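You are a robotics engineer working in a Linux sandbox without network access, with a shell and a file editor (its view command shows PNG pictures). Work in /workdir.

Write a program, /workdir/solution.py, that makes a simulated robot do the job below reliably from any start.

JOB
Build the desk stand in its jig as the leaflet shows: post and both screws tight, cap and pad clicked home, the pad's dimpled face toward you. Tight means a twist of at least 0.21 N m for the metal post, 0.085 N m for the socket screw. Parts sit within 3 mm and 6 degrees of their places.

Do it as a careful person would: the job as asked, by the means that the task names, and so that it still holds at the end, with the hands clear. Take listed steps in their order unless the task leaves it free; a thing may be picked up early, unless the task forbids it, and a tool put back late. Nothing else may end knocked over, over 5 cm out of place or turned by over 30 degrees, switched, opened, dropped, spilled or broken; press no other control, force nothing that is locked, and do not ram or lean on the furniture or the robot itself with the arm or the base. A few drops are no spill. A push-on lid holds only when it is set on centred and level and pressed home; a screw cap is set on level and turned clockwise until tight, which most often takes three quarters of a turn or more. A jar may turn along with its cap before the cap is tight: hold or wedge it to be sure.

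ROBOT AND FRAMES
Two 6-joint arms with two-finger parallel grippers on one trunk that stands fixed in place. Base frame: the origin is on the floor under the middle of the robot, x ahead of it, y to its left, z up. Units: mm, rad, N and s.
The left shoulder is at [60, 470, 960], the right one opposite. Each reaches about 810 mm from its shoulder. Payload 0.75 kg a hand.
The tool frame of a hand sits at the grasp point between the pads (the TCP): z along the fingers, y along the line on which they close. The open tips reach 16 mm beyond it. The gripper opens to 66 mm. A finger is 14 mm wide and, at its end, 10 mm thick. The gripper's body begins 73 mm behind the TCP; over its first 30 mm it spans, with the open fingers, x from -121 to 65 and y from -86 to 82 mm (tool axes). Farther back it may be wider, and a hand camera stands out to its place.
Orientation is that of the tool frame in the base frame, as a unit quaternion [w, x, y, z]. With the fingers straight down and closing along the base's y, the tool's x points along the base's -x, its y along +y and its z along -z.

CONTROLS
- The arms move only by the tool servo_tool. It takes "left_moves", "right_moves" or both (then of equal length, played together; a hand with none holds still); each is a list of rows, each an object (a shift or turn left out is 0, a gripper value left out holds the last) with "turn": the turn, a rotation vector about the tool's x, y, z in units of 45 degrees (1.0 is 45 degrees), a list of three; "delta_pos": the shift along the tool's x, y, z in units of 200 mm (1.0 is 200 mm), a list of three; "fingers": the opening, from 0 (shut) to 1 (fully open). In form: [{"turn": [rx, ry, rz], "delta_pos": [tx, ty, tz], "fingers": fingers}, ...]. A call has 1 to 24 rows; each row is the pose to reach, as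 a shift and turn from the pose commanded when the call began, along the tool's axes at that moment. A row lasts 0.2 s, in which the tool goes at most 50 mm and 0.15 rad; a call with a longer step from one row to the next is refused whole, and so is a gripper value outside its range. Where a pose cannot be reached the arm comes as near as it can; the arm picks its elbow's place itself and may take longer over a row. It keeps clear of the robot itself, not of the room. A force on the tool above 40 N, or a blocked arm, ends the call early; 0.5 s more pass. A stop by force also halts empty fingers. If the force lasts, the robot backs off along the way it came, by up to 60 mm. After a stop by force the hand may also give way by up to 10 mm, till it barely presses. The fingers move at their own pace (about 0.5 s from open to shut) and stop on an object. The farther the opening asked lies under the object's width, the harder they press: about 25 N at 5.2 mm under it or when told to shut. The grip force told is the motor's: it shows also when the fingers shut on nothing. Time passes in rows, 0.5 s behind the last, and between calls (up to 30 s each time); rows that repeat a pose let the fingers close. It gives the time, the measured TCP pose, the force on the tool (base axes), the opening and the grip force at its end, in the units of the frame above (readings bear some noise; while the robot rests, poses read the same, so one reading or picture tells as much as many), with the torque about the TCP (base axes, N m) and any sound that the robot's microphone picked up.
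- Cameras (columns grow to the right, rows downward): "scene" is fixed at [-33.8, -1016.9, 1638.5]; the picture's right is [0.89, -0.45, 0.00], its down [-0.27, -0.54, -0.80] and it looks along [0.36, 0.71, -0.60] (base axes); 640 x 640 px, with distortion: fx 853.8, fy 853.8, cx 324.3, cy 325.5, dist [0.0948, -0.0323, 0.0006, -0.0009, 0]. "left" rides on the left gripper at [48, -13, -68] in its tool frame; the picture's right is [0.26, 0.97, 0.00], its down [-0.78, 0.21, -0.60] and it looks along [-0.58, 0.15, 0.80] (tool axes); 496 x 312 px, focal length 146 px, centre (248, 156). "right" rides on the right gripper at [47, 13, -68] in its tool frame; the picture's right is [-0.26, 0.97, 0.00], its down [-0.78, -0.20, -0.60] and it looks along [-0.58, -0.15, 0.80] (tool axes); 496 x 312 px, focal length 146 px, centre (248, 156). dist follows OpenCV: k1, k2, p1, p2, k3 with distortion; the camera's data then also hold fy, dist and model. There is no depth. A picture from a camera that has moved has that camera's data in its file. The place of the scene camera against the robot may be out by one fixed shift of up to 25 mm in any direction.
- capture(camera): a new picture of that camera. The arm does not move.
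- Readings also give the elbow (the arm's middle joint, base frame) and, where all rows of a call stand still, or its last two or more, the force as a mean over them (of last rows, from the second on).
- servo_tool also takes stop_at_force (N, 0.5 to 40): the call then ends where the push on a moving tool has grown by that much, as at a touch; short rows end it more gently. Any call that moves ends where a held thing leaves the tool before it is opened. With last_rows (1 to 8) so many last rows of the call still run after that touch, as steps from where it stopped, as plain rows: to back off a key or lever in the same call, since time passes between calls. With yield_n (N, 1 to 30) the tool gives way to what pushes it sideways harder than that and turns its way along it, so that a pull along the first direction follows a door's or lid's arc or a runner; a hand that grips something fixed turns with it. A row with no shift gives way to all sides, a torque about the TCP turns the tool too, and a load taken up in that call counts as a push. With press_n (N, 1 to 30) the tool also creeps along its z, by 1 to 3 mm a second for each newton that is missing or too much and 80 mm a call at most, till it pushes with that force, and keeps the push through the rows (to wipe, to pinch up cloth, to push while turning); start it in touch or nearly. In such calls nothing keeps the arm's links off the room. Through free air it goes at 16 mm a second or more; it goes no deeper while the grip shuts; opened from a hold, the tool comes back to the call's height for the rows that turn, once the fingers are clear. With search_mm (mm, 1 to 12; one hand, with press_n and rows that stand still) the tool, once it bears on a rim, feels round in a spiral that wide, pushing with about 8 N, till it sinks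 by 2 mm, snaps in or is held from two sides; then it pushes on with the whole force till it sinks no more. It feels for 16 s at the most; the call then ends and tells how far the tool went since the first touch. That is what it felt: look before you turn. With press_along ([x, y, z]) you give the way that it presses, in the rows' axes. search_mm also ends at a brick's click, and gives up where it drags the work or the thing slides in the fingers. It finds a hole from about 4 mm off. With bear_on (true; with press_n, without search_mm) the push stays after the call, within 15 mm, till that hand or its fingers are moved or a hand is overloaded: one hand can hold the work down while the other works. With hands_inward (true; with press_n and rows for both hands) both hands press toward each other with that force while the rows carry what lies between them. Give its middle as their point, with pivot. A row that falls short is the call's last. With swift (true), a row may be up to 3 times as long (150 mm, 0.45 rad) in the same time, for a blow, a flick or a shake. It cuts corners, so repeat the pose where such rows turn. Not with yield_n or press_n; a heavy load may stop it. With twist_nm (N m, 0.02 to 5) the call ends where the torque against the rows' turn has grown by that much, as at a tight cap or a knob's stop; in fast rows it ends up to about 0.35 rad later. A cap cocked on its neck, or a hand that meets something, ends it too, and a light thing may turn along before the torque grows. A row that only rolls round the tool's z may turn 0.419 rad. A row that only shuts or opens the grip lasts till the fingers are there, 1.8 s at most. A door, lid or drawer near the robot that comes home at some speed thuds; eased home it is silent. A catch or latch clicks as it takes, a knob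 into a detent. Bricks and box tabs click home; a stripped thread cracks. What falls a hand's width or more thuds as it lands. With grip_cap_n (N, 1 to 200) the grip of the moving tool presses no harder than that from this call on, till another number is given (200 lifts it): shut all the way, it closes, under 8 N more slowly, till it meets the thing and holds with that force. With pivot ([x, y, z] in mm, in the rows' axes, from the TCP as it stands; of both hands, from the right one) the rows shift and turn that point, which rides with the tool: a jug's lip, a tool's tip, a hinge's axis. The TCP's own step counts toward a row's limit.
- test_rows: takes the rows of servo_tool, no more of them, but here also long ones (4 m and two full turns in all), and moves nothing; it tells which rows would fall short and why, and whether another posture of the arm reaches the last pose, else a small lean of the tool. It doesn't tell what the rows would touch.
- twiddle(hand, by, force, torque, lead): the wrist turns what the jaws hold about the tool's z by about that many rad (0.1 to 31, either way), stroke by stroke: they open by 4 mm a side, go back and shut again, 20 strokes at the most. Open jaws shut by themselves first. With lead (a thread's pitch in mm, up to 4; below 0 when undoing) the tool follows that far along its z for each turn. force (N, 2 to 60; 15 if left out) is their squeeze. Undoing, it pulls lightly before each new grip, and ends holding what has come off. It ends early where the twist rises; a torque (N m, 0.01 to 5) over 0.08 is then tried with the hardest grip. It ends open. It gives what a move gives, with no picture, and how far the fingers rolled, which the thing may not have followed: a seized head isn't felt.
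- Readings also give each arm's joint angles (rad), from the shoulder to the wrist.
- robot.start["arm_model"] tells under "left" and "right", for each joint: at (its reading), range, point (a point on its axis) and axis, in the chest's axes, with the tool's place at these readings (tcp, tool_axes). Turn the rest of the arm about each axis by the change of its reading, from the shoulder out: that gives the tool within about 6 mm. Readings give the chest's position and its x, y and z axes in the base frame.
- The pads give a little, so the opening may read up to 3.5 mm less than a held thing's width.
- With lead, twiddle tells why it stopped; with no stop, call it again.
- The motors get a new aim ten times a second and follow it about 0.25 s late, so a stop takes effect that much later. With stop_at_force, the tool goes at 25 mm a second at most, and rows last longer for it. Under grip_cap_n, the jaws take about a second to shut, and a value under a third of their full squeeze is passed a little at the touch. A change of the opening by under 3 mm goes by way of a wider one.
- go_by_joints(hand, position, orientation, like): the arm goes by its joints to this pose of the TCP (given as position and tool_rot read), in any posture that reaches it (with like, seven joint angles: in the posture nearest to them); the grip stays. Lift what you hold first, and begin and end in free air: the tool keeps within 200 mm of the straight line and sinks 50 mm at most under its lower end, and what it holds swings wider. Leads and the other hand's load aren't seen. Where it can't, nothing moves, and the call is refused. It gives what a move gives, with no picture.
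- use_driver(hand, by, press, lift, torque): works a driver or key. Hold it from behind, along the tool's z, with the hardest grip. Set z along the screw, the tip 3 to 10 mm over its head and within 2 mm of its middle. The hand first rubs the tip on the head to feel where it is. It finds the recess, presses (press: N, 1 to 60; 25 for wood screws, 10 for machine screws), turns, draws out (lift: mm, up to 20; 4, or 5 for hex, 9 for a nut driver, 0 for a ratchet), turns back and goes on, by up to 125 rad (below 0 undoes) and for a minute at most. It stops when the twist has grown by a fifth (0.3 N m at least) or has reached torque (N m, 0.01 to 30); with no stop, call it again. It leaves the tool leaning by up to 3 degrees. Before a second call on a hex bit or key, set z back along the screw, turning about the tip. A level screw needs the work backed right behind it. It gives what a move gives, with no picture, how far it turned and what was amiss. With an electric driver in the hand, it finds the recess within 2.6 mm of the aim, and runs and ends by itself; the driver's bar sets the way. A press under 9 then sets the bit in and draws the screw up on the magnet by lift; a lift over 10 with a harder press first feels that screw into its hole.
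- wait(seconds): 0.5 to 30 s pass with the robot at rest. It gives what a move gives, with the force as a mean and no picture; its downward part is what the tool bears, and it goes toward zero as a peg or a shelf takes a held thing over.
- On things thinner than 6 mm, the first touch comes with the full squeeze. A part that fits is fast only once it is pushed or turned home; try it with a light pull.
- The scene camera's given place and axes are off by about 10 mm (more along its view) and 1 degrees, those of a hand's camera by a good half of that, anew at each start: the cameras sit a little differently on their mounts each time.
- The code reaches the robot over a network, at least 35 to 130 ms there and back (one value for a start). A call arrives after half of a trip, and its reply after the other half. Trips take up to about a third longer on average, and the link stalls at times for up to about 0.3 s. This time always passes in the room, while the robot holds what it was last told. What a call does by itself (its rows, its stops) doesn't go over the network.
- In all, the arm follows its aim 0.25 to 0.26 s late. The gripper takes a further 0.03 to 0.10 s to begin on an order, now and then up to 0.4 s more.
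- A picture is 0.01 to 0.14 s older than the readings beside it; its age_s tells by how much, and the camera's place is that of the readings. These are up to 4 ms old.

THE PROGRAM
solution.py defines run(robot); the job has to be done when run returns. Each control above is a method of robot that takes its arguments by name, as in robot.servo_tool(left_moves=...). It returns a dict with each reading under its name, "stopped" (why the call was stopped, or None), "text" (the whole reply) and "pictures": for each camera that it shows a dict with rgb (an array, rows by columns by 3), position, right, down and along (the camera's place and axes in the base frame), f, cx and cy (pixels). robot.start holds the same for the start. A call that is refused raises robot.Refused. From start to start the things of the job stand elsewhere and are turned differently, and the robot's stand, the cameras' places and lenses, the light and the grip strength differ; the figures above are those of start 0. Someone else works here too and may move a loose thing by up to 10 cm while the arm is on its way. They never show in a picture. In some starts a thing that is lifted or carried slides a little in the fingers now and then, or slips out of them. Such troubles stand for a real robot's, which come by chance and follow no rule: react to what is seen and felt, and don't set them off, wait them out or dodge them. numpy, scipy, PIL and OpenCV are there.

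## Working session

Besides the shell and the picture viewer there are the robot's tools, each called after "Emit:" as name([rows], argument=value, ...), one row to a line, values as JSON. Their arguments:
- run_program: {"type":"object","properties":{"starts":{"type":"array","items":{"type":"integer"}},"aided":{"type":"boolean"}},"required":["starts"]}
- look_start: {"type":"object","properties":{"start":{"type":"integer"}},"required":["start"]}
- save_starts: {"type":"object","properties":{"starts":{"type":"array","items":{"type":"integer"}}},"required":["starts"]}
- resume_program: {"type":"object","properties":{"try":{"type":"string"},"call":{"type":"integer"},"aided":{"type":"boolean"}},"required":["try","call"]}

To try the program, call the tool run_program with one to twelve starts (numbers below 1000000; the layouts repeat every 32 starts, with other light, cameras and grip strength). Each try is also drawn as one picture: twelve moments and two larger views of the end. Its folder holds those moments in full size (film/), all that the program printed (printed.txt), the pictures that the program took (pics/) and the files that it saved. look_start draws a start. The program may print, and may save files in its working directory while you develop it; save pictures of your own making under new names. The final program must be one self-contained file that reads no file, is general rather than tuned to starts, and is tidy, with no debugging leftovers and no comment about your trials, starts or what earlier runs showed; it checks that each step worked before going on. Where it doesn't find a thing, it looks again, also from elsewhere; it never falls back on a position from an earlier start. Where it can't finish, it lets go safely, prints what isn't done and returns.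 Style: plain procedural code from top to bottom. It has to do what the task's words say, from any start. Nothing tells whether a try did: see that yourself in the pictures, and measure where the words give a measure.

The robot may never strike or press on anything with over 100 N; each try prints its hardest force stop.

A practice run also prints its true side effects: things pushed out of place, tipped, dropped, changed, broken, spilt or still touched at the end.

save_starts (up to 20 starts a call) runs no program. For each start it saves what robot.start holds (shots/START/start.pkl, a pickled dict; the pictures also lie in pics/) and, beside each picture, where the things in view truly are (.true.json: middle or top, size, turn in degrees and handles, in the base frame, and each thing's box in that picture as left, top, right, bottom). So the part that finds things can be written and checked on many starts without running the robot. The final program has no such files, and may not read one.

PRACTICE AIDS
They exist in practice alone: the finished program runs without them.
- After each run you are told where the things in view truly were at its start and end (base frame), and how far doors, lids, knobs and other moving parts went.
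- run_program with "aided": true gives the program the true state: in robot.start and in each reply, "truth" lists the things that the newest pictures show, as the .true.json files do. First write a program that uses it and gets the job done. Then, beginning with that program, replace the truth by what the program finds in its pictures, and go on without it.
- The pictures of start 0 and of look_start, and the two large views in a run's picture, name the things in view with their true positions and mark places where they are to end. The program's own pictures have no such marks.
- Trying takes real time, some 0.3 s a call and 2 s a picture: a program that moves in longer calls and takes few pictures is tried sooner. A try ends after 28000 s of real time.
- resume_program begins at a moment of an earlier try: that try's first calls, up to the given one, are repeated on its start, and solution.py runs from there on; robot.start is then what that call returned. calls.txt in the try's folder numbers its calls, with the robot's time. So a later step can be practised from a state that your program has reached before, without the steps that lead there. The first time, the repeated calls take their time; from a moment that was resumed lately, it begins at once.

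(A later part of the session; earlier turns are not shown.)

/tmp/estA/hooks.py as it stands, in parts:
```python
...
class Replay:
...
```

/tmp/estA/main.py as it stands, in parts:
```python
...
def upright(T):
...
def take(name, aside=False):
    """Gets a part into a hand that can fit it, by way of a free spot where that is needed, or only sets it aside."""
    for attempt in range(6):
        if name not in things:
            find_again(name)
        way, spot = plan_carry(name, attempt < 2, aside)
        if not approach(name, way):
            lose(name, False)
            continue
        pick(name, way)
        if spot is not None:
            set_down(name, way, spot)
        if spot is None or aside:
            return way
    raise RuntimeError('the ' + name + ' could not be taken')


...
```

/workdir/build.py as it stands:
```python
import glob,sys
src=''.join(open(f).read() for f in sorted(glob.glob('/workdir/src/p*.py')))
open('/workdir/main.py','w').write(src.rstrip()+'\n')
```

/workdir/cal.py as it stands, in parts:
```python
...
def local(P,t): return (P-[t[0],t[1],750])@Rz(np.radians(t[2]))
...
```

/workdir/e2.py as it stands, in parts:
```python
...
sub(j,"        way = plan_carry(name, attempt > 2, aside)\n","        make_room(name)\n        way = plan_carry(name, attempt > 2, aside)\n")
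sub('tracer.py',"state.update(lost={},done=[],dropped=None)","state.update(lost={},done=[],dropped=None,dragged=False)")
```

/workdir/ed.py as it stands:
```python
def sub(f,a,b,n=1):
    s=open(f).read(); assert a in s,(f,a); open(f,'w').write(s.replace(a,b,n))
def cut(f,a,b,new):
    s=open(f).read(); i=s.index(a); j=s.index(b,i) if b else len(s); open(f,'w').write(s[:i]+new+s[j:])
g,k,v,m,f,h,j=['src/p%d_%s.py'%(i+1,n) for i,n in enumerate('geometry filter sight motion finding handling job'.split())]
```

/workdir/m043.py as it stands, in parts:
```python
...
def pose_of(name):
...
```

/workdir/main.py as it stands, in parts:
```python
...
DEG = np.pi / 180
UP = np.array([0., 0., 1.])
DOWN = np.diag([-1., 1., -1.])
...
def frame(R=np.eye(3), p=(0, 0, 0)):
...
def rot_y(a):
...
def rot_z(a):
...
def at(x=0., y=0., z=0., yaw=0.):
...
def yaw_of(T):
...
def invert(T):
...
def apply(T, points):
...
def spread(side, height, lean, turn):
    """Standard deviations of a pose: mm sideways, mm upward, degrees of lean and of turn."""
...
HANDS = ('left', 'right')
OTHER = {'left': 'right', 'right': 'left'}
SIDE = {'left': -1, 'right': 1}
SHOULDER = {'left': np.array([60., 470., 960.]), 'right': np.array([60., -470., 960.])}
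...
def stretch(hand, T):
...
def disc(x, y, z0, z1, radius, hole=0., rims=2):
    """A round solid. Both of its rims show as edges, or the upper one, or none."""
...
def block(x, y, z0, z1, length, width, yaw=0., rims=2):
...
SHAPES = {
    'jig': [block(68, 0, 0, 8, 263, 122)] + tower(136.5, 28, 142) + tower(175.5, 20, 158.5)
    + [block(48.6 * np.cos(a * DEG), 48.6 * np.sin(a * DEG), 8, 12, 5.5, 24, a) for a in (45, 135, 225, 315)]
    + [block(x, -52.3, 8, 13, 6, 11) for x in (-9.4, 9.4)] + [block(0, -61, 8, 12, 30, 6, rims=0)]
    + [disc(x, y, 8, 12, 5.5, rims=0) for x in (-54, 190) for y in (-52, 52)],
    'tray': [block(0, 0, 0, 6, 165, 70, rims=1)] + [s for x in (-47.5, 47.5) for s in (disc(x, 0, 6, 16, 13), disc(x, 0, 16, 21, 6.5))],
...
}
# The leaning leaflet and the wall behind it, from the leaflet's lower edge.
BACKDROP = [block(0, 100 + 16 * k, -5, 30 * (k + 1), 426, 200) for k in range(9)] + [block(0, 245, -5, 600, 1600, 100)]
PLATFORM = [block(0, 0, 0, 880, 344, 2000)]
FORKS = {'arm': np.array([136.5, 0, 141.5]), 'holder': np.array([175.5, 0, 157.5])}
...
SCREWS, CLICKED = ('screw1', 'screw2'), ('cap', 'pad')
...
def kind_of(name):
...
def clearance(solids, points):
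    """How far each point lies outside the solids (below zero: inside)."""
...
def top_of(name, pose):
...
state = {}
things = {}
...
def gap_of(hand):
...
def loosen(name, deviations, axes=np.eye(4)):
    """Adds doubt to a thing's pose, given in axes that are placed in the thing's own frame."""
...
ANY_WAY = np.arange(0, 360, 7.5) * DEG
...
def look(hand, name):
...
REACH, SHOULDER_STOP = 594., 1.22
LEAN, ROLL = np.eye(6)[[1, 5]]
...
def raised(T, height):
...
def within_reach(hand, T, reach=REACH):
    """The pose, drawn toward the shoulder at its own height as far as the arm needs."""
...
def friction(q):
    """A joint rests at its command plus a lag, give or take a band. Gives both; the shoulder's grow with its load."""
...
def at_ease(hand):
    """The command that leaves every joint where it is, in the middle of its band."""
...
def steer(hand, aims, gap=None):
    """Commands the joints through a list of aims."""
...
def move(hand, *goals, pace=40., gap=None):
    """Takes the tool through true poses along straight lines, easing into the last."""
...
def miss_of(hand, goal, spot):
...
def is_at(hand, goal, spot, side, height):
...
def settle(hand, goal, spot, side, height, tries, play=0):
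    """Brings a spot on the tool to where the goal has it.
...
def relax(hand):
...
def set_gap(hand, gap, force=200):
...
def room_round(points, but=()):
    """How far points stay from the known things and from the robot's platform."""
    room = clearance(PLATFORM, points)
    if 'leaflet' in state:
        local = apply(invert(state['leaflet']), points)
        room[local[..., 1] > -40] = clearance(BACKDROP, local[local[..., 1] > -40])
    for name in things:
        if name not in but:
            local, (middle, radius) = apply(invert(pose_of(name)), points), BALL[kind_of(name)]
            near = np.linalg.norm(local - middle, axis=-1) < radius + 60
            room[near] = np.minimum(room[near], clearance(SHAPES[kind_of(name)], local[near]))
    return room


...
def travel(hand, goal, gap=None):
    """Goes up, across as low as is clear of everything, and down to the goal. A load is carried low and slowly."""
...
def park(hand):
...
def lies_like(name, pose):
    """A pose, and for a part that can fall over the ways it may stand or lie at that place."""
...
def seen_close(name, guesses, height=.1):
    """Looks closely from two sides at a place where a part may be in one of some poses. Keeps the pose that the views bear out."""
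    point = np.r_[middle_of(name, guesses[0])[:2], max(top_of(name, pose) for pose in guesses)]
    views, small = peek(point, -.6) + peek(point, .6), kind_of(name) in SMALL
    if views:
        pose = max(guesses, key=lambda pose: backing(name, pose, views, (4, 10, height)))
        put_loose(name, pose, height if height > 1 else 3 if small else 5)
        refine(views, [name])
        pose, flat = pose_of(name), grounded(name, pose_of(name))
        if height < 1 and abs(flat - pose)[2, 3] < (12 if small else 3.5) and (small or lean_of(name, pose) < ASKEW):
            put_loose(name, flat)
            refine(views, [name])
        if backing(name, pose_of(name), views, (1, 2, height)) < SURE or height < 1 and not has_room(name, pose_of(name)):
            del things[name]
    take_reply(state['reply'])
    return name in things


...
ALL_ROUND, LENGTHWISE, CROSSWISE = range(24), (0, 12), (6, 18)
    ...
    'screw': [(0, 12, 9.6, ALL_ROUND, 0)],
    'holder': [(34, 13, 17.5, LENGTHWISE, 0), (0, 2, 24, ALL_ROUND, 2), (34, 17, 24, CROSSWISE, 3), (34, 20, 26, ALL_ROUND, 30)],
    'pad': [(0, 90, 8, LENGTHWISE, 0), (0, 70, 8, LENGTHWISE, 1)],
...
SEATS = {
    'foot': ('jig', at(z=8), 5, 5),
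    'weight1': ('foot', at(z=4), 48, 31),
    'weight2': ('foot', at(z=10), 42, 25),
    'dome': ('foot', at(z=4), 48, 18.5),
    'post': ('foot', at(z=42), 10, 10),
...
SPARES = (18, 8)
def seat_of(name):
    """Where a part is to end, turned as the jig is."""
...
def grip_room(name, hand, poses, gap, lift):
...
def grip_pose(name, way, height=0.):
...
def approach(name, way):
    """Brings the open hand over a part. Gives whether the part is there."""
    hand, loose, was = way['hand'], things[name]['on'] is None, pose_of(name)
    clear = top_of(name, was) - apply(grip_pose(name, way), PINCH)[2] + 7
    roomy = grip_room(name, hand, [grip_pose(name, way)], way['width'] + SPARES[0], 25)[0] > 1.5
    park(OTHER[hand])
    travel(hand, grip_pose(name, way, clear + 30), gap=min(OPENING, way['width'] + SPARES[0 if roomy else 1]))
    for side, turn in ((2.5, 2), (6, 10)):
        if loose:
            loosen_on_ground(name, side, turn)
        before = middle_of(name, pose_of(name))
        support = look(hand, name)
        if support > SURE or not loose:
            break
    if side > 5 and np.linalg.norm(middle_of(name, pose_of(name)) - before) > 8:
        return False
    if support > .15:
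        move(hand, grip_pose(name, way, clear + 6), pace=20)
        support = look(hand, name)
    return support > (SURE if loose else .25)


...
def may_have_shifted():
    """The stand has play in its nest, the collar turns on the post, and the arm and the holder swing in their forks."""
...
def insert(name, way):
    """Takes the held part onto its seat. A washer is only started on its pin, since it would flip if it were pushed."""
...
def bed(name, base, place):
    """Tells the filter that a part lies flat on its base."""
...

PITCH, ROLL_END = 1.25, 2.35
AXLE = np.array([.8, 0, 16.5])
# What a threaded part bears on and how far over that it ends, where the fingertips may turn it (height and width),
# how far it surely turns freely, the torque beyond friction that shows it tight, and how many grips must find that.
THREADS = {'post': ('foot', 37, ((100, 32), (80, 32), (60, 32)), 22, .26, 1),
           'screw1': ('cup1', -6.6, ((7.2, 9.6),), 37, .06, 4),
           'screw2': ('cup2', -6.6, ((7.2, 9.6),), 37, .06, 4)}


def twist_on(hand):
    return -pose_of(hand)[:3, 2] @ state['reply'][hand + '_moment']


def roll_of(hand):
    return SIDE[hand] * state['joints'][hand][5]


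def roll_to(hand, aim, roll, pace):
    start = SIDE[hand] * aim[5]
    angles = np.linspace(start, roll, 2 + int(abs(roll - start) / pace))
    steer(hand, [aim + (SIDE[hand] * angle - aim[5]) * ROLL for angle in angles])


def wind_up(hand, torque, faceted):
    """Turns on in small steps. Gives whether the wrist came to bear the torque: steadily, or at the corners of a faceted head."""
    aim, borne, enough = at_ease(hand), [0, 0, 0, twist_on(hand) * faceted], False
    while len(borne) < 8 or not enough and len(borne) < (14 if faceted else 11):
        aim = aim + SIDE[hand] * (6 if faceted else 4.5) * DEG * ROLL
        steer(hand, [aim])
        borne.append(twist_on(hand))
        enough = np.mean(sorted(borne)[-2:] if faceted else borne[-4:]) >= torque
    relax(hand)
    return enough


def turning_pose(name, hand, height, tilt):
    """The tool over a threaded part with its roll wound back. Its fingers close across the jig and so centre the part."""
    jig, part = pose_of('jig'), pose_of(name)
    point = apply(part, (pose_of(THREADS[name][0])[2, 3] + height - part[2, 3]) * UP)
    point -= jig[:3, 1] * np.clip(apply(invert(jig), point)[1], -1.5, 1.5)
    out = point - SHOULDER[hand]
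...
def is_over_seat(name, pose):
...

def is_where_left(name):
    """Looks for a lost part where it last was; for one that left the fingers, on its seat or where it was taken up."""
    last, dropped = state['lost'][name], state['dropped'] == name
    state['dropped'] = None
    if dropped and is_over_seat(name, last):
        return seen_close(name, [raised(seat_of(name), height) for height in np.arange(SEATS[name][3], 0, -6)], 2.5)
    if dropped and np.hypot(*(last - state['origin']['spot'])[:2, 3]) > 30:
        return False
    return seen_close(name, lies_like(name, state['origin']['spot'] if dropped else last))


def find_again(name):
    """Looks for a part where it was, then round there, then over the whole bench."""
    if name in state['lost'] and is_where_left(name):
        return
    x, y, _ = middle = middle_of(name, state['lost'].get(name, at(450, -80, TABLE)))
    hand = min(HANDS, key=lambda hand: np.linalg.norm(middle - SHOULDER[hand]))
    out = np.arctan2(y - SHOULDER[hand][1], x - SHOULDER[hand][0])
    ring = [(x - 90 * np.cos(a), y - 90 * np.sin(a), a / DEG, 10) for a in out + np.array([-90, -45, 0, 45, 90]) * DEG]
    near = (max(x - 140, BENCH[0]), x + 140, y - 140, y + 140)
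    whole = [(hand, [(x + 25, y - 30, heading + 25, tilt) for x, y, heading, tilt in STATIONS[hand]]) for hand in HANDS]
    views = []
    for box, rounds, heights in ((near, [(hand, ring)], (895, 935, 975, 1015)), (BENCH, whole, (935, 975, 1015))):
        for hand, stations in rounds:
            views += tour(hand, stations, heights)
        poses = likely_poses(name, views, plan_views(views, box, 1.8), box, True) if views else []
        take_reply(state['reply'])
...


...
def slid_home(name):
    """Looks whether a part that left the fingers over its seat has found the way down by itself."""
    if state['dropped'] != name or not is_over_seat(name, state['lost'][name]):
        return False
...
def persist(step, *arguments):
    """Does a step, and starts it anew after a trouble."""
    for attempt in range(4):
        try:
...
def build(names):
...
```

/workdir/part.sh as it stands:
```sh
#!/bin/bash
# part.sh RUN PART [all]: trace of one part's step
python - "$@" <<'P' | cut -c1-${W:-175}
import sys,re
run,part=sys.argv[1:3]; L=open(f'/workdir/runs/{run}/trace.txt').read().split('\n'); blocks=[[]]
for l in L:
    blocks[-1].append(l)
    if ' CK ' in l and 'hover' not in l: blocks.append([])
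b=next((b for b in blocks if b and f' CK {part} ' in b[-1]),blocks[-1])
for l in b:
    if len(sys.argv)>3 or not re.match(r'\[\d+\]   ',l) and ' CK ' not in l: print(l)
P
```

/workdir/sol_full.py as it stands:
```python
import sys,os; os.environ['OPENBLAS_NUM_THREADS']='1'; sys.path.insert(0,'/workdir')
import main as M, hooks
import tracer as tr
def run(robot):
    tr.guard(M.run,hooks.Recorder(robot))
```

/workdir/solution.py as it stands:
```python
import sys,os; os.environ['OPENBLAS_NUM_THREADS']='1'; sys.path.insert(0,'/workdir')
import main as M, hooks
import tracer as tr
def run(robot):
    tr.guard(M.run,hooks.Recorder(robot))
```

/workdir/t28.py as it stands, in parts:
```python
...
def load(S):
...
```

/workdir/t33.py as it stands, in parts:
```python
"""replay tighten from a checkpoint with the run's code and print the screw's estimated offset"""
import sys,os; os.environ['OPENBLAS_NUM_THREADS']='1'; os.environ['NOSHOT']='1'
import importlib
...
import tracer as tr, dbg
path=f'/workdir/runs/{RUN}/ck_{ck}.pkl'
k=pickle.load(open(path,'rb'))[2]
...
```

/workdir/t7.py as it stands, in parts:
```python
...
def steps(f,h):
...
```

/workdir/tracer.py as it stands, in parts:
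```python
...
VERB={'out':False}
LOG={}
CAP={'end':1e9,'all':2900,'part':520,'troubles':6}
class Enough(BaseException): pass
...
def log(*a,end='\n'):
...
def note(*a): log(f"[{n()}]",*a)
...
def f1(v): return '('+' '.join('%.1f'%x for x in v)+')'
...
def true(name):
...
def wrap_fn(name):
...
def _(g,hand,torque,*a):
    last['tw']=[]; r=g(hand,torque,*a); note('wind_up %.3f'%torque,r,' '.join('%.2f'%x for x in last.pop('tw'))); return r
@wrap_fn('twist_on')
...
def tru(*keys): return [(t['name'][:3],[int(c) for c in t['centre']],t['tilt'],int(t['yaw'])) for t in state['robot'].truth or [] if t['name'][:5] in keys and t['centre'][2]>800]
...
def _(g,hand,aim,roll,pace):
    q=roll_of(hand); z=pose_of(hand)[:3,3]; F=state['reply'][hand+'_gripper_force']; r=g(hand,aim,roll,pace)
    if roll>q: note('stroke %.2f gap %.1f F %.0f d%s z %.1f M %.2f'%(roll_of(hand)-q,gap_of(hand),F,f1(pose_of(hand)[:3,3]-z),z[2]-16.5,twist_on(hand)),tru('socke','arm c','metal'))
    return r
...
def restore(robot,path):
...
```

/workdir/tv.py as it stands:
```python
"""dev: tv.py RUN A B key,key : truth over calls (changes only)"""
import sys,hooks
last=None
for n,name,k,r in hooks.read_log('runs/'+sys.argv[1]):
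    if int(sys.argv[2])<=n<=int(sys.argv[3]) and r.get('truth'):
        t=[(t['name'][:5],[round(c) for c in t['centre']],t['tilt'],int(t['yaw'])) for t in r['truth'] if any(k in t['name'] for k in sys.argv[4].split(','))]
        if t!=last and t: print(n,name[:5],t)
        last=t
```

```bash
cd /workdir; ./part.sh 043_start33 weight2 | cut -c1-200 | head -50; python - <<'E'
import json,glob
for s in (2,21,23,15,30):
    for f in sorted(glob.glob(f'shots/{s}/pics/*scene.true.json'))[:1]:
        d=json.load(open(f)); d=d if isinstance(d,list) else d.get('things',d)
        print(s,[ {k:v for k,v in t.items() if k!='box'} for t in d if 'leaf' in t['name'] or 'jig' in t['name']])
E
cat t28.py | head -30; cat t31.py
```

```text
[211] PLAN weight2 left cost 3.0 tilt 6 w 56  
[215] approach weight2 True 0.39 est[465 177 766] err(-0.2 -2.8 -0.1) tilt 0
[224] grasp weight2 left gap 55.1 F 33.3
[226] pick weight2   gap 55.1 est[465 178 790] err(-0.3 -3.3 0.9) tilt 0
[231] order servo_tool RuntimeError('the weight2 slipped out') None
[231] !! Trouble: the weight2 slipped out
[236] shows_seated weight2 False 0.32 lie(-0.1 -0.3 -0.7 0.3 -0.9 0.4) est[363   4 766] err(-0.2 0.8 -1.6) tilt 35
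[238] shows_seated weight2 False 0.29 lie(-0.1 -0.3 -0.5 2.4 -0.6 0.6) est[363   4 767] err(0.0 0.7 -1.4) tilt 35
[242] seen_close weight2 False [363.   4. 792.] 27 33 32 37 37 35  
[261] seen_close weight2 False [378.  24. 754.] 44 23  
[266] seen_close weight2 False [356.  18. 768.] 20 14  
[271] seen_close weight2 False [366. -16. 758.] 26 22  
[323] seen_close weight2 False [ 530. -528.  762.] 20 15  
[328] seen_close weight2 True [382. -16. 754.] 58 39  est[386 -11 753] err(19.8 -16.3 -9.1) tilt 0
[328] find_again weight2   est[386 -11 753] err(19.8 -16.3 -9.1) tilt 0
[328] PLAN weight2 right cost 25.1 tilt 42 w 56  relay [290. 150.]
[332] approach weight2 False 0.00 est[386 -11 753] err(20.0 -16.2 -8.8) tilt 0
[337] seen_close weight2 False [386. -11. 753.] 41 22  
[353] seen_close weight2 False [382.  -3. 758.] 30 0  
[360] seen_close weight2 False [376.  19. 762.] 41 21  
[364] seen_close weight2 False [352. -13. 768.] 20 18  
[417] seen_close weight2 False [380.  14. 758.] 41 24  
[422] seen_close weight2 False [ 530. -528.  762.] 18 12  
[428] seen_close weight2 False [384. -14. 754.] 38 15  
[433] seen_close weight2 False [ 426. -526.  768.] 19 16  
[437] seen_close weight2 False [ 328. -524.  768.] 18 14  
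[441] seen_close weight2 False [ 300. -454.  750.] 9 17  
[446] seen_close weight2 False [ 380. -526.  750.] 11 8  
[449] !! ENOUGH time

2 []
21 []
23 []
15 []
30 []
from hv import *
import time,sys
def load(S):
    state.clear(); things.clear()
    for p in [f'runs/042_start{S}/ck_survey.pkl',f'runs/040_start{S}/ck_survey.pkl',f'/tmp/sv_039_start{S}.pkl']:
        if os.path.exists(p):
            d=pickle.load(open(p,'rb')); state.update(d[0]); things.update(d[1]); return True
def upto(S,part):
    load(S)
    for name in SEATS:
        if name==part: return
        put(name,SEATS[name][0],invert(pose_of(SEATS[name][0]))@seat_of(name),spread(.1,.1,.1,.1)); state['built'].append(name)
if __name__=='__main__':
  for a in sys.argv[1:]:
    S,name=a.split(':'); upto(int(S),name); kind=kind_of(name)
    lowest=SEATS[name][3] - 8 if kind == 'nylon' else 2
    tk=efforts(name,resting(name),lift_for(name)); gv=efforts(name, raised(seat_of(name), lowest), SEATS[name][2] + 10 - lowest, [7])
    print(a,pose_of(name)[:3,3].round(),'jigframe',apply(invert(pose_of('jig')),pose_of(name)[:3,3]).round(),'jig',pose_of('jig')[:2,3].round(),'lying'*is_lying(pose_of(name)),'take',(tk<FREE).sum((1,2)),tk.min((1,2)).round(),'give',(gv<FREE).sum((1,2)),gv.min((1,2)).round(),'spots',len(free_spots(name)))
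from t28 import *
S,name=30,'holder'
upto(S,name)
rack=pose_of('rack')
things['rack']['pose']=rack@at(0,-40)
grips,widths,own=grips_on(name); P=resting(name)@grips
for r in list(range(19,25))+list(range(47,53)):
    for k in range(15,22):
        T=P[r,k]; q=joints_for('right',T)
        res=[]
        for up in (0,25):
            pts=arm_points('right',raised(T,up),widths[r]+8)
            room=np.minimum(room_round(pts,[name]),pts[:,2]-TABLE+4)-ARM_MARGINS
            i=room.argmin(); res.append((round(float(room[i]),1),apply(invert(raised(T,up)),pts[i]).round().astype(int).tolist(),pts[i].round().astype(int).tolist()))
        if stretch('right',T)<600 and min(res)[0]>-9: print(r,'tilt',round(TILTS[r%14]/DEG),'hd',round(k*15+99.8-360),'own',own[r,k]<FREE,'st %.0f'%stretch('right',T),q.round(2),min(res))
print(json.load(open('start0/pics/000_scene.json')).keys() if 0 else '')
```

```bash
cd /workdir; ls shots | head -40 | tr '\n' ' '; ls shots/2/pics; python - <<'E'
import json,glob,pickle
for s in (2,21,23,15,30):
    for f in sorted(glob.glob(f'shots/{s}/pics/*.true.json')):
        d=json.load(open(f)); d=d if isinstance(d,list) else d.get('things',d)
        print(s,f[-20:],[ (t['name'],t.get('centre'),t.get('size')) for t in d if 'leaf' in t['name'] or 'jig' in t['name'] or 'easel' in t['name']])
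E
python - <<'E'
import os,sys
sys.argv=['x']
from t28 import *
for S in range(32):
    if load(S): print(S,pose_of('jig')[:2,3].round(),end=' | ')
E
python tv.py 043_start33 226 245 weight; R=043 C="(130,0,370,190)" S=3 N=3 python mp.py 33:236 33:240 33:242
```

```text
0 1 10 11 12 13 14 15 16 17 18 19 2 20 21 22 23 24 25 26 27 28 29 3 30 31 4 5 6 7 8 9 000_left.json
000_left.png
000_left.true.json
000_right.json
000_right.png
000_right.true.json
000_scene.json
000_scene.png
000_scene.true.json
2 s/000_left.true.json []
2 /000_right.true.json []
2 /000_scene.true.json []
21 s/000_left.true.json []
21 /000_right.true.json []
21 /000_scene.true.json []
23 s/000_left.true.json []
23 /000_right.true.json []
23 /000_scene.true.json []
15 s/000_left.true.json []
15 /000_right.true.json []
15 /000_scene.true.json []
30 s/000_left.true.json []
30 /000_right.true.json []
30 /000_scene.true.json []
0 [415. -46.] | 1 [362.   5.] | 2 [360.  59.] | 3 [363. -95.] | 4 [362. -41.] | 5 [367. -47.] | 6 [418. -37.] | 7 [411. -44.] | 8 [358.   8.] | 9 [363. -45.] | 10 [415. -42.] | 11 [414. -43.] | 12 [363. -44.] | 13 [416. -98.] | 14 [415. -39.] | 15 [413.   5.] | 16 [367.   8.] | 17 [362. -90.] | 18 [403. -38.] | 19 [367. -91.] | 20 [358. -44.] | 21 [361.  58.] | 22 [420. -39.] | 23 [363.  56.] | 24 [410. -40.] | 25 [365. -92.] | 26 [414. -45.] | 27 [370. -94.] | 28 [359. -93.] | 29 [355.   7.] | 30 [419. -43.] | 31 [364.  10.] | 226 captu [('steel', [365, 6, 765], 0, -103), ('steel', [465, 181, 793], 0, -90)]
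227 servo [('steel', [365, 6, 765], 0, -103), ('steel', [363, 6, 835], 1, -90)]
229 servo [('steel', [365, 6, 765], 0, -103), ('steel', [364, 7, 812], 39, -87)]
231 servo [('steel', [365, 4, 765], 0, -103), ('steel', [363, 3, 792], 38, -73)]
232 servo [('steel', [364, 5, 765], 0, -103), ('steel', [363, 3, 792], 35, -74)]
```

View /workdir/v/a.png

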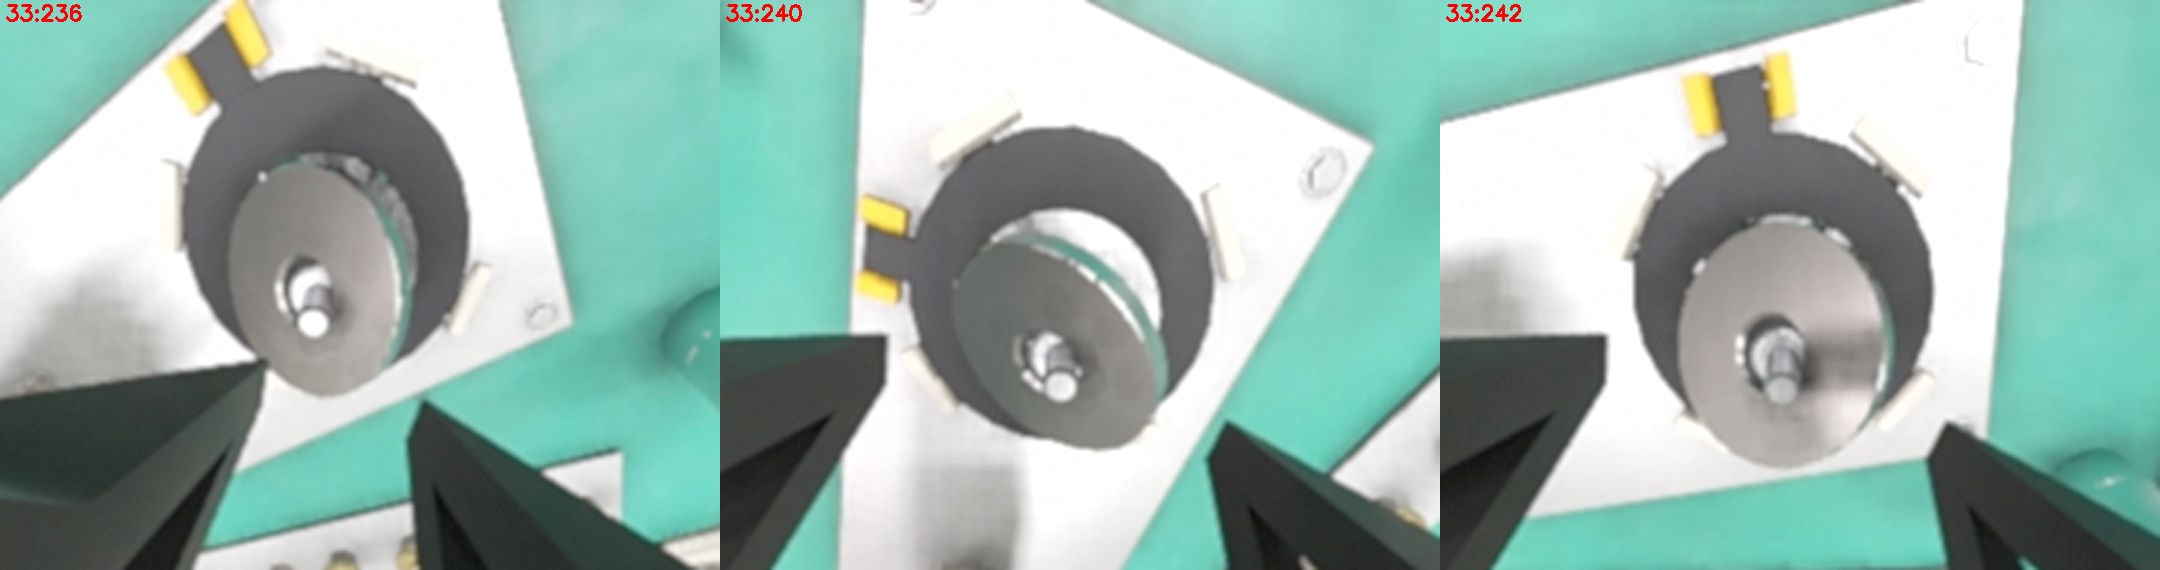

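```bash
cd /workdir; cp -r src src_043; cat > e4.py <<'E'
from ed import *
# --- tightening
cut(h,"PITCH, ROLL_END = 1.25, 2.35",None,'''PITCH, ROLL_END = 1.25, 2.35
AXLE = np.array([0, 0, 16.5])
# What a threaded part bears on and how far over that it ends, how high the fingertips may hold it, its width there,
# how far it surely turns freely, the torque beyond friction that shows it tight, and how many grips must find that.
THREADS = {'post': ('foot', 37, (100, 80, 68), 32, 22, .26, 1),
           'screw1': ('cup1', -6.6, (7.2,), 9.6, 37, .06, 4),
           'screw2': ('cup2', -6.6, (7.2,), 9.6, 37, .06, 4)}


def twist_on(hand):
    return -pose_of(hand)[:3, 2] @ state['reply'][hand + '_moment']


def roll_of(hand):
    return SIDE[hand] * state['joints'][hand][5]


def roll_to(hand, aim, roll, pace):
    start = SIDE[hand] * aim[5]
    angles = np.linspace(start, roll, 2 + int(abs(roll - start) / pace))
    steer(hand, [aim + (SIDE[hand] * angle - aim[5]) * ROLL for angle in angles])


def wind_up(hand, torque, faceted):
    """Turns on in small steps. Gives whether the wrist came to bear the torque: steadily, or at the corners of a faceted head.

    Fingers that slip round such a head work it toward their edge, so the turn also ends where the hand is drawn aside.
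    """
    step, least, most = (8 * DEG, 8, 17) if faceted else (4.5 * DEG, 4, 7)
    aim, start, borne = at_ease(hand), pose_of(hand), [0] * 3
    for count in range(1, most + 1):
        steer(hand, [aim + SIDE[hand] * count * step * ROLL])
        borne.append(twist_on(hand))
        enough = np.mean(sorted(borne)[-2:] if faceted else borne[-4:]) >= torque
        if enough and count >= least or faceted and np.linalg.norm(miss_of(hand, start, AXLE)) > 3:
            break
    relax(hand)
    return enough


def turning_pose(name, hand, height):
    """The tool over a threaded part, its roll wound back, tilted only as far as its reach asks.

    The fingers close across the jig and so centre the part; the collar, which turns along a little, is set back by as much.
    """
    jig, part = pose_of('jig'), pose_of(name)
    point = apply(part, (pose_of(THREADS[name][0])[2, 3] + height - part[2, 3]) * UP)
    point -= jig[:3, 1] * np.clip(apply(invert(jig), point)[1] - (name == 'screw1'), -2.2, 2.2)
    out = point - SHOULDER[hand]
    heading = np.arctan2(out[1], out[0])
    grip = at(yaw=(heading - yaw_of(jig) + 2.8) % np.pi - 2.8) @ frame(p=-AXLE) @ at(-things[name]['ahead'])
    poses = [frame(rot_z(heading) @ rot_y(-tilt) @ DOWN, point) @ grip for tilt in np.arange(0, 20, .5) * DEG]
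    return next((T for T in poses if stretch(hand, T) < REACH - 3), within_reach(hand, poses[-1]))


def stroke(name, hand):
    """Turns the gripped part on: freely while it surely runs free, then bit by bit. Gives whether it bore the torque."""
    free_turn, torque = THREADS[name][4:6]
    part, start = things[name], roll_of(hand)
    turned, idle = part['turned'], part['idle']
    if name in SCREWS and turned > free_turn - .3:
        return wind_up(hand, np.median(idle) + torque, True)
    while roll_of(hand) < ROLL_END - .1:
        bearing = at_ease(hand) + (friction(state['joints'][hand])[1] + .1 * DEG * (turned < 5)) * LEAN
        aim = min(max(start + free_turn - turned, roll_of(hand) + (.3 if name in SCREWS else .8)), ROLL_END)
        part['turned'] = turned + aim - start
        roll_to(hand, bearing, aim, .15 if turned < 2 else .3)
        if part['turned'] < free_turn - 1:
            idle.append(twist_on(hand))
        if name in SCREWS:
            return False
        if twist_on(hand) > np.median(idle) + .6 * torque:
            break
    felt = roll_of(hand) < ROLL_END - .1 or twist_on(hand) > np.median(idle) + .6 * torque or turned > free_turn
    return felt and wind_up(hand, np.median(idle) + torque, False)


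def tighten(name):
    """Turns a part in, stroke by stroke. A hand that a stroke draws aside had it off its axis, and aims better next time."""
    base, end, heights, width, free_turn, _, proofs = THREADS[name]
    part = things[name] = {'turned': 0, 'tight': 0, 'ahead': 1.5, 'idle': [.03] * 3, **things[name]}
    hand = min(HANDS, key=lambda hand: np.linalg.norm(pose_of(name)[:3, 3] - SHOULDER[hand]) - 15 * SIDE[hand] * (name in SCREWS))
    height = next((height for height in heights if stretch(hand, turning_pose(name, hand, height)) < 578), heights[-1])
    top = top_of(name, pose_of(name)) - pose_of(base)[2, 3]

    def to_go():
        return max(pose_of(name)[2, 3] - pose_of(base)[2, 3] - end, 0)

    def hold():
        return turning_pose(name, hand, height + .5 * to_go())

    park(OTHER[hand])
    travel(hand, turning_pose(name, hand, top + 25), gap=width + 14)
    look(hand, name)
    move(hand, turning_pose(name, hand, top + 6), pace=10)
    look(hand, name)
    move(hand, *[turning_pose(name, hand, level) for level in np.linspace(top + 3, height + 3, 4)], pace=10, gap=width + 10)
    for count in range(30):
        if gap_of(hand) < width + 8:
            set_gap(hand, width + 10)
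        if count % 3 == 0 or part['turned'] > free_turn - 7 or not is_at(hand, hold(), AXLE, 1.2, 2):
            if part['turned'] < free_turn + 3:
                may_have_shifted()
            look(hand, name)
        settle(hand, hold(), AXLE, .8, .9, 4)
        set_gap(hand, 0)
        if not -3.5 < gap_of(hand) - width < 2:
            raise RuntimeError('the fingers missed the ' + name)
        start, turned, gripped = roll_of(hand), part['turned'], pose_of(hand)
        part['tight'] += stroke(name, hand)
        roll = roll_of(hand) - start
        off_axis = (apply(invert(gripped) @ pose_of(hand), AXLE)[:2] @ [1, 1j] * (1 - np.exp(-1j * roll))).real / 4
        part.update(turned=turned + roll, ahead=np.clip(part['ahead'] - .7 * off_axis, -.5, 3.5),
                    pose=raised(part['pose'], -min(.92 * roll * PITCH / (2 * np.pi), to_go())))
        loosen(name, spread(.1, .3, .3, 0) * (turned < free_turn))
        set_gap(hand, width + (6.5 if name == 'screw2' else 10))
        if part['tight'] >= proofs:
            break
        roll_to(hand, at_ease(hand), start, .4)
    move(hand, *[within_reach(hand, raised(pose_of(hand), up)) for up in np.linspace(0, top - height + 25, 4)[1:]], pace=12)
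    if part['tight'] < proofs:
        raise RuntimeError('the ' + name + ' did not come tight')
    for built, on, place in [('collar', 'post', SEATS['collar'][1])] * (name == 'screw1') + [(name, base, at(z=end))]:
        loosen(built, spread(0, 1, 2, 0))
        bed(built, on, place)
    look(hand, name)
''')
# --- grips
sub(h,"'holder': [(34, 13, 17.5","'holder': [(34, 17, 17.5")
sub(h,"(34, 17, 24, CROSSWISE, 3)","(34, 17, 24, CROSSWISE, 3)")
sub(h,"""    roomy = grip_room(name, hand, [grip_pose(name, way)], way['width'] + SPARES[0], 25)[0] > 1.5
""","""    spare = max(np.linspace(*SPARES, 5), key=lambda spare: min(
        spare / 2, np.round(grip_room(name, hand, [grip_pose(name, way)], way['width'] + spare, 25)[0])))
""")
sub(h,"way['width'] + SPARES[0 if roomy else 1]","way['width'] + spare")
# --- obstacles
cut(g,"# The leaning leaflet and","PLATFORM =",'''# For keeping clear of them, the thin washers count as thick.
OBSTACLES = dict(SHAPES, nylon=[disc(0, 0, -10, 6, 12)], cup=[disc(0, 0, -10, 6, 11)])
# The leaflet and the wall behind it, from the leaflet's lower edge; the shear that sets the leaning leaflet upright.
LEAFLET, WALL = [block(0, 100, -5, 270, 422, 200)], [block(0, 245, -5, 600, 1600, 100)]
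UPRIGHT = np.array([[1, 0, 0], [0, .88, 0], [0, -.47, 1]])
''')
sub(m,"""        room[local[..., 1] > -40] = clearance(BACKDROP, local[local[..., 1] > -40])
""","""        near = local[..., 1] > -40
        room[near] = np.minimum(clearance(WALL, local[near]), clearance(LEAFLET, local[near] @ UPRIGHT))
""")
sub(m,"clearance(SHAPES[kind_of(name)], local[near])","clearance(OBSTACLES[kind_of(name)], local[near])")
# --- lost parts
sub(f,"if height < 1 and abs(flat - pose)[2, 3] < (12","if height < 1 and (pose - flat)[2, 3] < (12")
cut(j,"def is_where_left","def find_again",'''def is_where_left(name):
    """Looks for a lost part where it last was: hung on its pin, level or cocked, or else where it stood or was taken up."""
    last, dropped = state['lost'][name], state['dropped'] == name
    state['dropped'] = None
    if is_over_seat(name, last):
        seat, close = seat_of(name), SEATS[name][3]
        level = [raised(seat, height) for height in np.arange(close, 0, -6)]
        cocked = [raised(seat, close - 4) @ at(yaw=yaw) @ frame(rot_y(33 * DEG)) for yaw in ANY_WAY[::3]]
        return seen_close(name, level + cocked * (kind_of(name) == 'weight'), 3.5)
    if dropped and np.hypot(*(last - state['origin']['spot'])[:2, 3]) > 30:
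        return False
    return seen_close(name, lies_like(name, state['origin']['spot'] if dropped else last))


''')
sub(j,"    if state['dropped'] != name or not is_over_seat(name, state['lost'][name]):","    if name in things or name not in state['lost'] or not is_over_seat(name, state['lost'][name]):")
sub(j,"for attempt in range(4):","for attempt in range(6):")
E
python e4.py && python build.py && cat > t34.py <<'E'
import sys,os; os.environ['OPENBLAS_NUM_THREADS']='1'; os.environ['NOSHOT']='1'
import main as M, hooks, pickle, numpy as np
from main import *
os.makedirs('/tmp/w',exist_ok=True); os.chdir('/tmp/w'); sys.path.insert(0,'/workdir')
import tracer as tr, dbg
RUN='043_start33'
path=f'/workdir/runs/{RUN}/ck_weight1.pkl'
k=pickle.load(open(path,'rb'))[2]
R=hooks.Replay('/workdir/runs/'+RUN,k); tr.restore(R,path); tr.VERB['out']=True
try: M.build(['weight2'])
except BaseException as e: print('end',repr(e))
print(pose_of('weight2').round(2))
E
python t34.py | tail -22 | cut -c1-250; python t27.py 30 15 31 1 | cut -c1-400
```

```text
[226] pick weight2   gap 55.1 est[465 178 790] err(-0.3 -3.3 0.9) tilt 0
[228]   look l weight2:0.44 in(3.8 -0.1 17.2) lean(1.5 -0.6) (-2.8 1.0 64.9)
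[230]   look l weight2:0.11 in(3.8 -0.1 17.2) lean(1.1 -0.1) (-1.2 0.3 50.0)
[231] order servo_tool RuntimeError('the weight2 slipped out') None
[231] !! Trouble: the weight2 slipped out
[231] Trouble: the weight2 slipped out
[236]   look l weight2:0.32
[236] shows_seated weight2 False 0.32 lie(-0.1 -0.3 -0.7 0.3 -0.9 0.4) est[363   4 766] err(-0.2 0.8 -1.6) tilt 35
[238]   look l 
[238]   look l weight2:0.29
[238] shows_seated weight2 False 0.29 lie(-0.1 -0.3 -0.5 2.4 -0.6 0.6) est[363   4 767] err(0.0 0.7 -1.4) tilt 35
[240]   look l 
[242]   look l weight1:0.23
[242] seen_close weight2 True [363.   4. 792.] 27 33 33 38 38 29 21 24 24 25 27 28 26 30 36 37 34 31 42 48 40 48  est[363   4 789] err(0.1 0.6 20.5) tilt 35
[242] find_again weight2   est[363   4 789] err(0.1 0.6 20.5) tilt 35
[242] PLAN weight2 right cost 3.3 tilt 12 w 56  
[243] order go_by_joints Diverged(243) None
end Diverged(243)
[[ -0.6    0.7   -0.39 363.1 ]
 [ -0.57  -0.71  -0.41   3.57]
 [ -0.57  -0.02   0.82 788.55]
 [  0.     0.     0.     1.  ]]
30 nylon2:l14/42>r6/12[1] holder:(49,57)DRAGr29/48[-3]>r2/12 screw2:l9/18[3]>r2/0 51s
15 nylon2:l10/42 holder:(1,69)r11/36>r2/12 screw2:l10/42 32s
31 aside screw2:r7/12> screw1:(44,25)DRAGr2/12 17s
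1 collar:(1,23)r13/36[3]>l3/6 44s
```

```bash
cd /workdir; cat > e4.py <<'E'
from ed import *
sub(h,"""        if part['tight'] >= proofs:
            break
        roll_to(hand, at_ease(hand), start, .4)
    move(hand, *[within_reach(hand, raised(pose_of(hand), up)) for up in np.linspace(0, top - height + 25, 4)[1:]], pace=12)
""","""        roll_to(hand, at_ease(hand), start, .4)
        if part['tight'] >= proofs:
            break
    move(hand, *[turning_pose(name, hand, level) for level in np.linspace(height + 8, top + 25, 4)], pace=12)
""")
s=open('tracer.py').read()
s=s.replace("""    last['tw']=[]; r=g(hand,torque,*a); note('wind_up %.3f'%torque,r,' '.join('%.2f'%x for x in last.pop('tw'))); return r""",
"""    last['tw']=[]; z=pose_of(hand)[:3,3]; r=g(hand,torque,*a); note('wind_up %.3f'%torque,r,' '.join('%.0f'%(100*x) for x in last.pop('tw')),'d'+f1(pose_of(hand)[:3,3]-z),'gap',gap_of(hand),tru('socke','arm c')); return r
@wrap_fn('stroke')
def _(g,name,hand):
    p=things[name]; log('ahead %.1f lat %.1f turned %.1f'%(p['ahead'],apply(invert(pose_of('jig')),pose_of(name)[:3,3])[1],p['turned']),end=' '); return g(name,hand)""")
s=s.replace("tru('socke','arm c','metal')","tru('socke','arm c') or tru('metal')").replace("'troubles':6","'troubles':8")
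open('tracer.py','w').write(s)
E
python e4.py && python build.py && cat smoke.py | head -80; cp sol_smoke.py solution.py; cat sol_smoke.py; time ST=12 python smoke.py 5000 1500 2>&1 | tail -12
```

```text
"""dev only: runs solution.py on a kinematic dummy to catch plain errors"""
import os,sys,pickle,io,contextlib,traceback,time
os.environ['OPENBLAS_NUM_THREADS']='1'
import numpy as np, main as M
from main import *
class Stop(BaseException): pass
class Dummy:
    class Refused(Exception): pass
    def __init__(s,limit):
        s.start=pickle.load(open('/workdir/shots/0/start.pkl','rb')); s.n=0; s.limit=limit; s.gap={h:66. for h in HANDS}; s.T=None
    def init(s):
        if s.T is None: s.q={h:state['joints'][h].copy() for h in HANDS}; s.T={h:chain(h,s.q[h])[0] for h in HANDS}
    def go(s,h,T):
        s.T[h]=T; a=joints_for(h,T); lag,band=friction(s.q[h]); s.q[h]=np.clip(s.q[h],a+lag-band,a+lag+band)
    def reply(s):
        s.n+=1
        if s.n>s.limit: raise Stop
        r={'stopped':None,'text':'','time':0,'truth':[],'heard':'snap' if M.held_by('left') in CLICKED and M.clicks_due(M.held_by('left'))>0 or M.held_by('right') in CLICKED and M.clicks_due(M.held_by('right'))>0 else 'pop' if s.n==900 else 'snap' if s.n>915 and M.clicks_due()>0 and sys._getframe(7).f_code.co_name in('press_home','sink','_') else ''}
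        for h in HANDS:
            T=chain(h,s.q[h])[0]; r.update({h+'_position':list(T[:3,3]),h+'_tool_rot':list(np.roll(Rotation.from_matrix(T[:3,:3]).as_quat(),1)),h+'_force':[0,0,0],h+'_moment':[0,0,.4],h+'_finger_gap':s.gap[h],h+'_gripper_force':25,h+'_joint angles':list(np.insert(s.q[h],2,0))})
        return r
    def servo_tool(s,**k):
        s.init()
        for h in HANDS:
            T0=s.T[h]
            for w in k.get(h+'_moves',[]):
                s.go(h,T0@from_twist(np.r_[np.array(w.get('delta_pos',[0,0,0]))*200,np.array(w.get('turn',[0,0,0]))*45*DEG]))
                if 'fingers' in w: s.gap[h]=w['fingers']*66 or state.get('width',20)
        return s.reply()
    def go_by_joints(s,hand,position,orientation,like=None):
        s.init(); s.go(hand,frame(Rotation.from_quat(np.roll(orientation,-1)).as_matrix(),position)); return s.reply()
    def wait(s,seconds): s.init(); return s.reply()
    def capture(s,camera):
        s.init(); s.n+=1; p=dict(s.start['pictures'][camera]); C=chain(camera,s.q[camera])[0]@state['mount'][camera]
        p.update(rgb=np.full_like(p['rgb'],120),position=C[:3,3],right=C[:3,0],down=C[:3,1],along=C[:3,2]); return {'pictures':{camera:p},'stopped':None}
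os.environ['NOSHOT']='1'
if len(sys.argv)<4: M.track=lambda *a,**k:{'support':.6}; M.backing=lambda *a:.6; M.has_its_tone=lambda *a:True
import solution
os.makedirs('/tmp/smoke',exist_ok=True); os.chdir('/tmp/smoke'); out=io.StringIO(); t=time.time()
try:
    with contextlib.redirect_stdout(out): solution.run(Dummy(int(sys.argv[1]) if len(sys.argv)>1 else 400))
except Stop: pass
except Exception: traceback.print_exc(limit=-3)
print(out.getvalue()[-int(sys.argv[2]) if len(sys.argv)>2 else -300:],'%.0f s'%(time.time()-t))
import sys,os,pickle; os.environ['OPENBLAS_NUM_THREADS']='1'; sys.path.insert(0,'/workdir')
import main as M, hooks
import tracer as tr
def run(robot):
    s,t=pickle.load(open(__import__('glob').glob('/tmp/sv_0*_start%s.pkl'%os.environ.get('ST','0'))[0],'rb')); M.state.update(dragged=False,dropped=None,lost={},done=[]); M.state.update(s); M.things.update(t); M.state['robot']=hooks.Recorder(robot,0)
    tr.CAP['troubles']=40
    M.state['reply']['time']=0
    if os.environ.get('LIE'):
        for n in ('post','sleeve','screw1','screw2'):
            P=M.pose_of(n); M.put_loose(n,M.at(*P[:3,3],float(os.environ['LIE']))@M.LYING[M.kind_of(n)])
    def f():
        M.persist(M.clear_jig)
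        M.build(M.SEATS)
        M.persist(M.withdraw)
    tr.guard(f)
  File "/workdir/tracer.py", line 137, in _
    r=g(step,*a); save(a[0] if a else step.__name__+(state['built'][-1] if step is M.secure else '')); return r
  File "/workdir/main.py", line 2212, in persist
    raise RuntimeError('gave up')
RuntimeError: gave up
[983] Trouble: the screw1 did not come tight
[1664] Trouble: the screw1 did not come tight
[2345] Trouble: the screw1 did not come tight
[3026] Trouble: the screw1 did not come tight
[3707] Trouble: the screw1 did not come tight
[4388] Trouble: the screw1 did not come tight
 35 s
real	0m35.910s
user	0m35.901s
sys	0m0.417s
```

```bash
cd /workdir; sed -i "s/h+'_moment':\[0,0,.4\]/h+'_moment':[0,0,.4*(any(f.name=='wind_up' for f in traceback.extract_stack()) or M.things.get('post',{}).get('turned',0)>25 and 'sleeve' not in state['built'])]/" smoke.py; ls /tmp/sv_*; (ST=12 python smoke.py 5000 1500 2>&1 | tail -12; grep -E "stroke|wind_up" /tmp/smoke/trace.txt | cut -c1-140 | sed -n '1,30p')
```

```text
/tmp/sv_039_start0.pkl
/tmp/sv_039_start1.pkl
/tmp/sv_039_start10.pkl
/tmp/sv_039_start11.pkl
/tmp/sv_039_start2.pkl
/tmp/sv_039_start3.pkl
/tmp/sv_039_start4.pkl
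/tmp/sv_039_start5.pkl
/tmp/sv_039_start6.pkl
/tmp/sv_039_start7.pkl
/tmp/sv_039_start8.pkl
/tmp/sv_039_start9.pkl
/tmp/sv_040_start12.pkl
/tmp/sv_040_start13.pkl
/tmp/sv_040_start14.pkl
/tmp/sv_040_start15.pkl
/tmp/sv_040_start16.pkl
/tmp/sv_040_start17.pkl
/tmp/sv_040_start18.pkl
/tmp/sv_040_start19.pkl
/tmp/sv_040_start20.pkl
/tmp/sv_040_start21.pkl
[711] DRAGGED for holder  
 33 s
ahead 1.5 lat 0.0 turned 0.0 [224] stroke 2.95 gap 32.0 F 25 d(-0.1 -0.7 -0.9) z 861.0 M 0.00 []
ahead 1.2 lat 0.0 turned 2.9 [228] stroke 2.94 gap 32.0 F 25 d(-0.1 -0.7 -0.9) z 860.1 M 0.00 []
ahead 1.0 lat 0.0 turned 5.9 [232] stroke 2.94 gap 32.0 F 25 d(-0.0 -0.6 0.0) z 859.2 M 0.00 []
ahead 0.8 lat 0.0 turned 8.8 [237] stroke 2.94 gap 32.0 F 25 d(-0.0 -0.6 0.0) z 859.2 M 0.00 []
ahead 0.6 lat 0.0 turned 11.8 [241] stroke 2.93 gap 32.0 F 25 d(-0.0 -0.6 0.0) z 859.2 M 0.00 []
ahead 0.4 lat 0.0 turned 14.7 [248] stroke 2.95 gap 32.0 F 25 d(-0.0 -0.6 0.0) z 859.2 M 0.00 []
ahead 0.1 lat 0.0 turned 17.7 [253] stroke 2.95 gap 32.0 F 25 d(-0.0 -0.6 0.0) z 859.2 M 0.00 []
ahead -0.1 lat 0.0 turned 20.6 [258] stroke 1.40 gap 32.0 F 25 d(0.2 -0.2 0.0) z 859.2 M 0.00 []
[259] stroke 0.80 gap 32.0 F 25 d(-0.1 -0.2 0.0) z 859.2 M 0.00 []
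[260] stroke 0.75 gap 32.0 F 25 d(-0.2 -0.1 0.0) z 859.2 M 0.00 []
ahead -0.3 lat 0.0 turned 23.5 [265] stroke 0.80 gap 32.0 F 25 d(0.2 -0.1 0.0) z 859.2 M 0.00 []
[266] stroke 0.80 gap 32.0 F 25 d(0.0 -0.2 0.0) z 859.2 M 0.40 []
[271] wind_up 0.260 True 40 40 40 40 d(-0.0 -0.1 0.0) gap 32 []
ahead 1.5 lat -0.0 turned 0.0 [564] stroke 3.01 gap 9.6 F 25 d(-0.1 -0.6 -0.8) z 914.9 M 0.00 []
ahead 1.3 lat -0.0 turned 3.0 [572] stroke 3.01 gap 9.6 F 25 d(-0.1 -0.6 -0.8) z 915.2 M 0.00 []
ahead 1.0 lat -0.0 turned 6.0 [577] stroke 3.01 gap 9.6 F 25 d(-0.1 -0.6 0.0) z 914.4 M 0.00 []
ahead 0.8 lat -0.0 turned 9.0 [583] stroke 3.00 gap 9.6 F 25 d(-0.1 -0.6 0.0) z 914.4 M 0.00 []
ahead 0.6 lat -0.0 turned 12.0 [588] stroke 3.00 gap 9.6 F 25 d(-0.1 -0.6 0.0) z 914.4 M 0.00 []
ahead 0.4 lat -0.0 turned 15.0 [596] stroke 3.01 gap 9.6 F 25 d(-0.1 -0.6 0.0) z 914.1 M 0.00 []
ahead 0.2 lat -0.0 turned 18.0 [602] stroke 3.01 gap 9.6 F 25 d(-0.1 -0.6 0.0) z 914.1 M 0.00 []
ahead -0.0 lat -0.0 turned 21.1 [607] stroke 3.00 gap 9.6 F 25 d(-0.1 -0.6 0.0) z 914.1 M 0.00 []
ahead -0.2 lat -0.0 turned 24.1 [615] stroke 3.01 gap 9.6 F 25 d(-0.1 -0.6 0.0) z 913.2 M 0.00 []
ahead -0.4 lat -0.0 turned 27.1 [621] stroke 3.01 gap 9.6 F 25 d(-0.1 -0.6 0.0) z 913.2 M 0.00 []
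ahead -0.5 lat -0.0 turned 30.1 [627] stroke 3.00 gap 9.6 F 25 d(-0.1 -0.6 0.0) z 913.2 M 0.00 []
ahead -0.5 lat -0.0 turned 33.1 [633] stroke 3.00 gap 9.6 F 25 d(-0.1 -0.6 0.0) z 913.2 M 0.00 []
ahead -0.5 lat -0.0 turned 36.1 [641] stroke 0.91 gap 9.6 F 25 d(0.2 -0.1 0.0) z 912.1 M 0.00 []
ahead -0.5 lat -0.0 turned 37.0 [654] wind_up 0.060 True 40 40 40 40 40 40 40 40 d(0.2 -0.1 0.0) gap 9.6 []
ahead -0.5 lat -0.0 turned 38.1 [667] wind_up 0.060 True 40 40 40 40 40 40 40 40 d(0.2 -0.1 0.0) gap 9.6 []
ahead -0.5 lat -0.0 turned 39.2 [680] wind_up 0.060 True 40 40 40 40 40 40 40 40 d(0.2 -0.1 0.0) gap 9.6 []
ahead -0.5 lat -0.0 turned 40.3 [693] wind_up 0.060 True 40 40 40 40 40 40 40 40 d(0.2 -0.1 0.0) gap 9.6 []
```

```bash
cd /workdir; cp sol_full.py solution.py; cp main.py m044.py; df -h /workdir | tail -1; du -sh runs
```

```text
/dev/vda        252G  7.1G   75G   9% /
5.2G	runs
```

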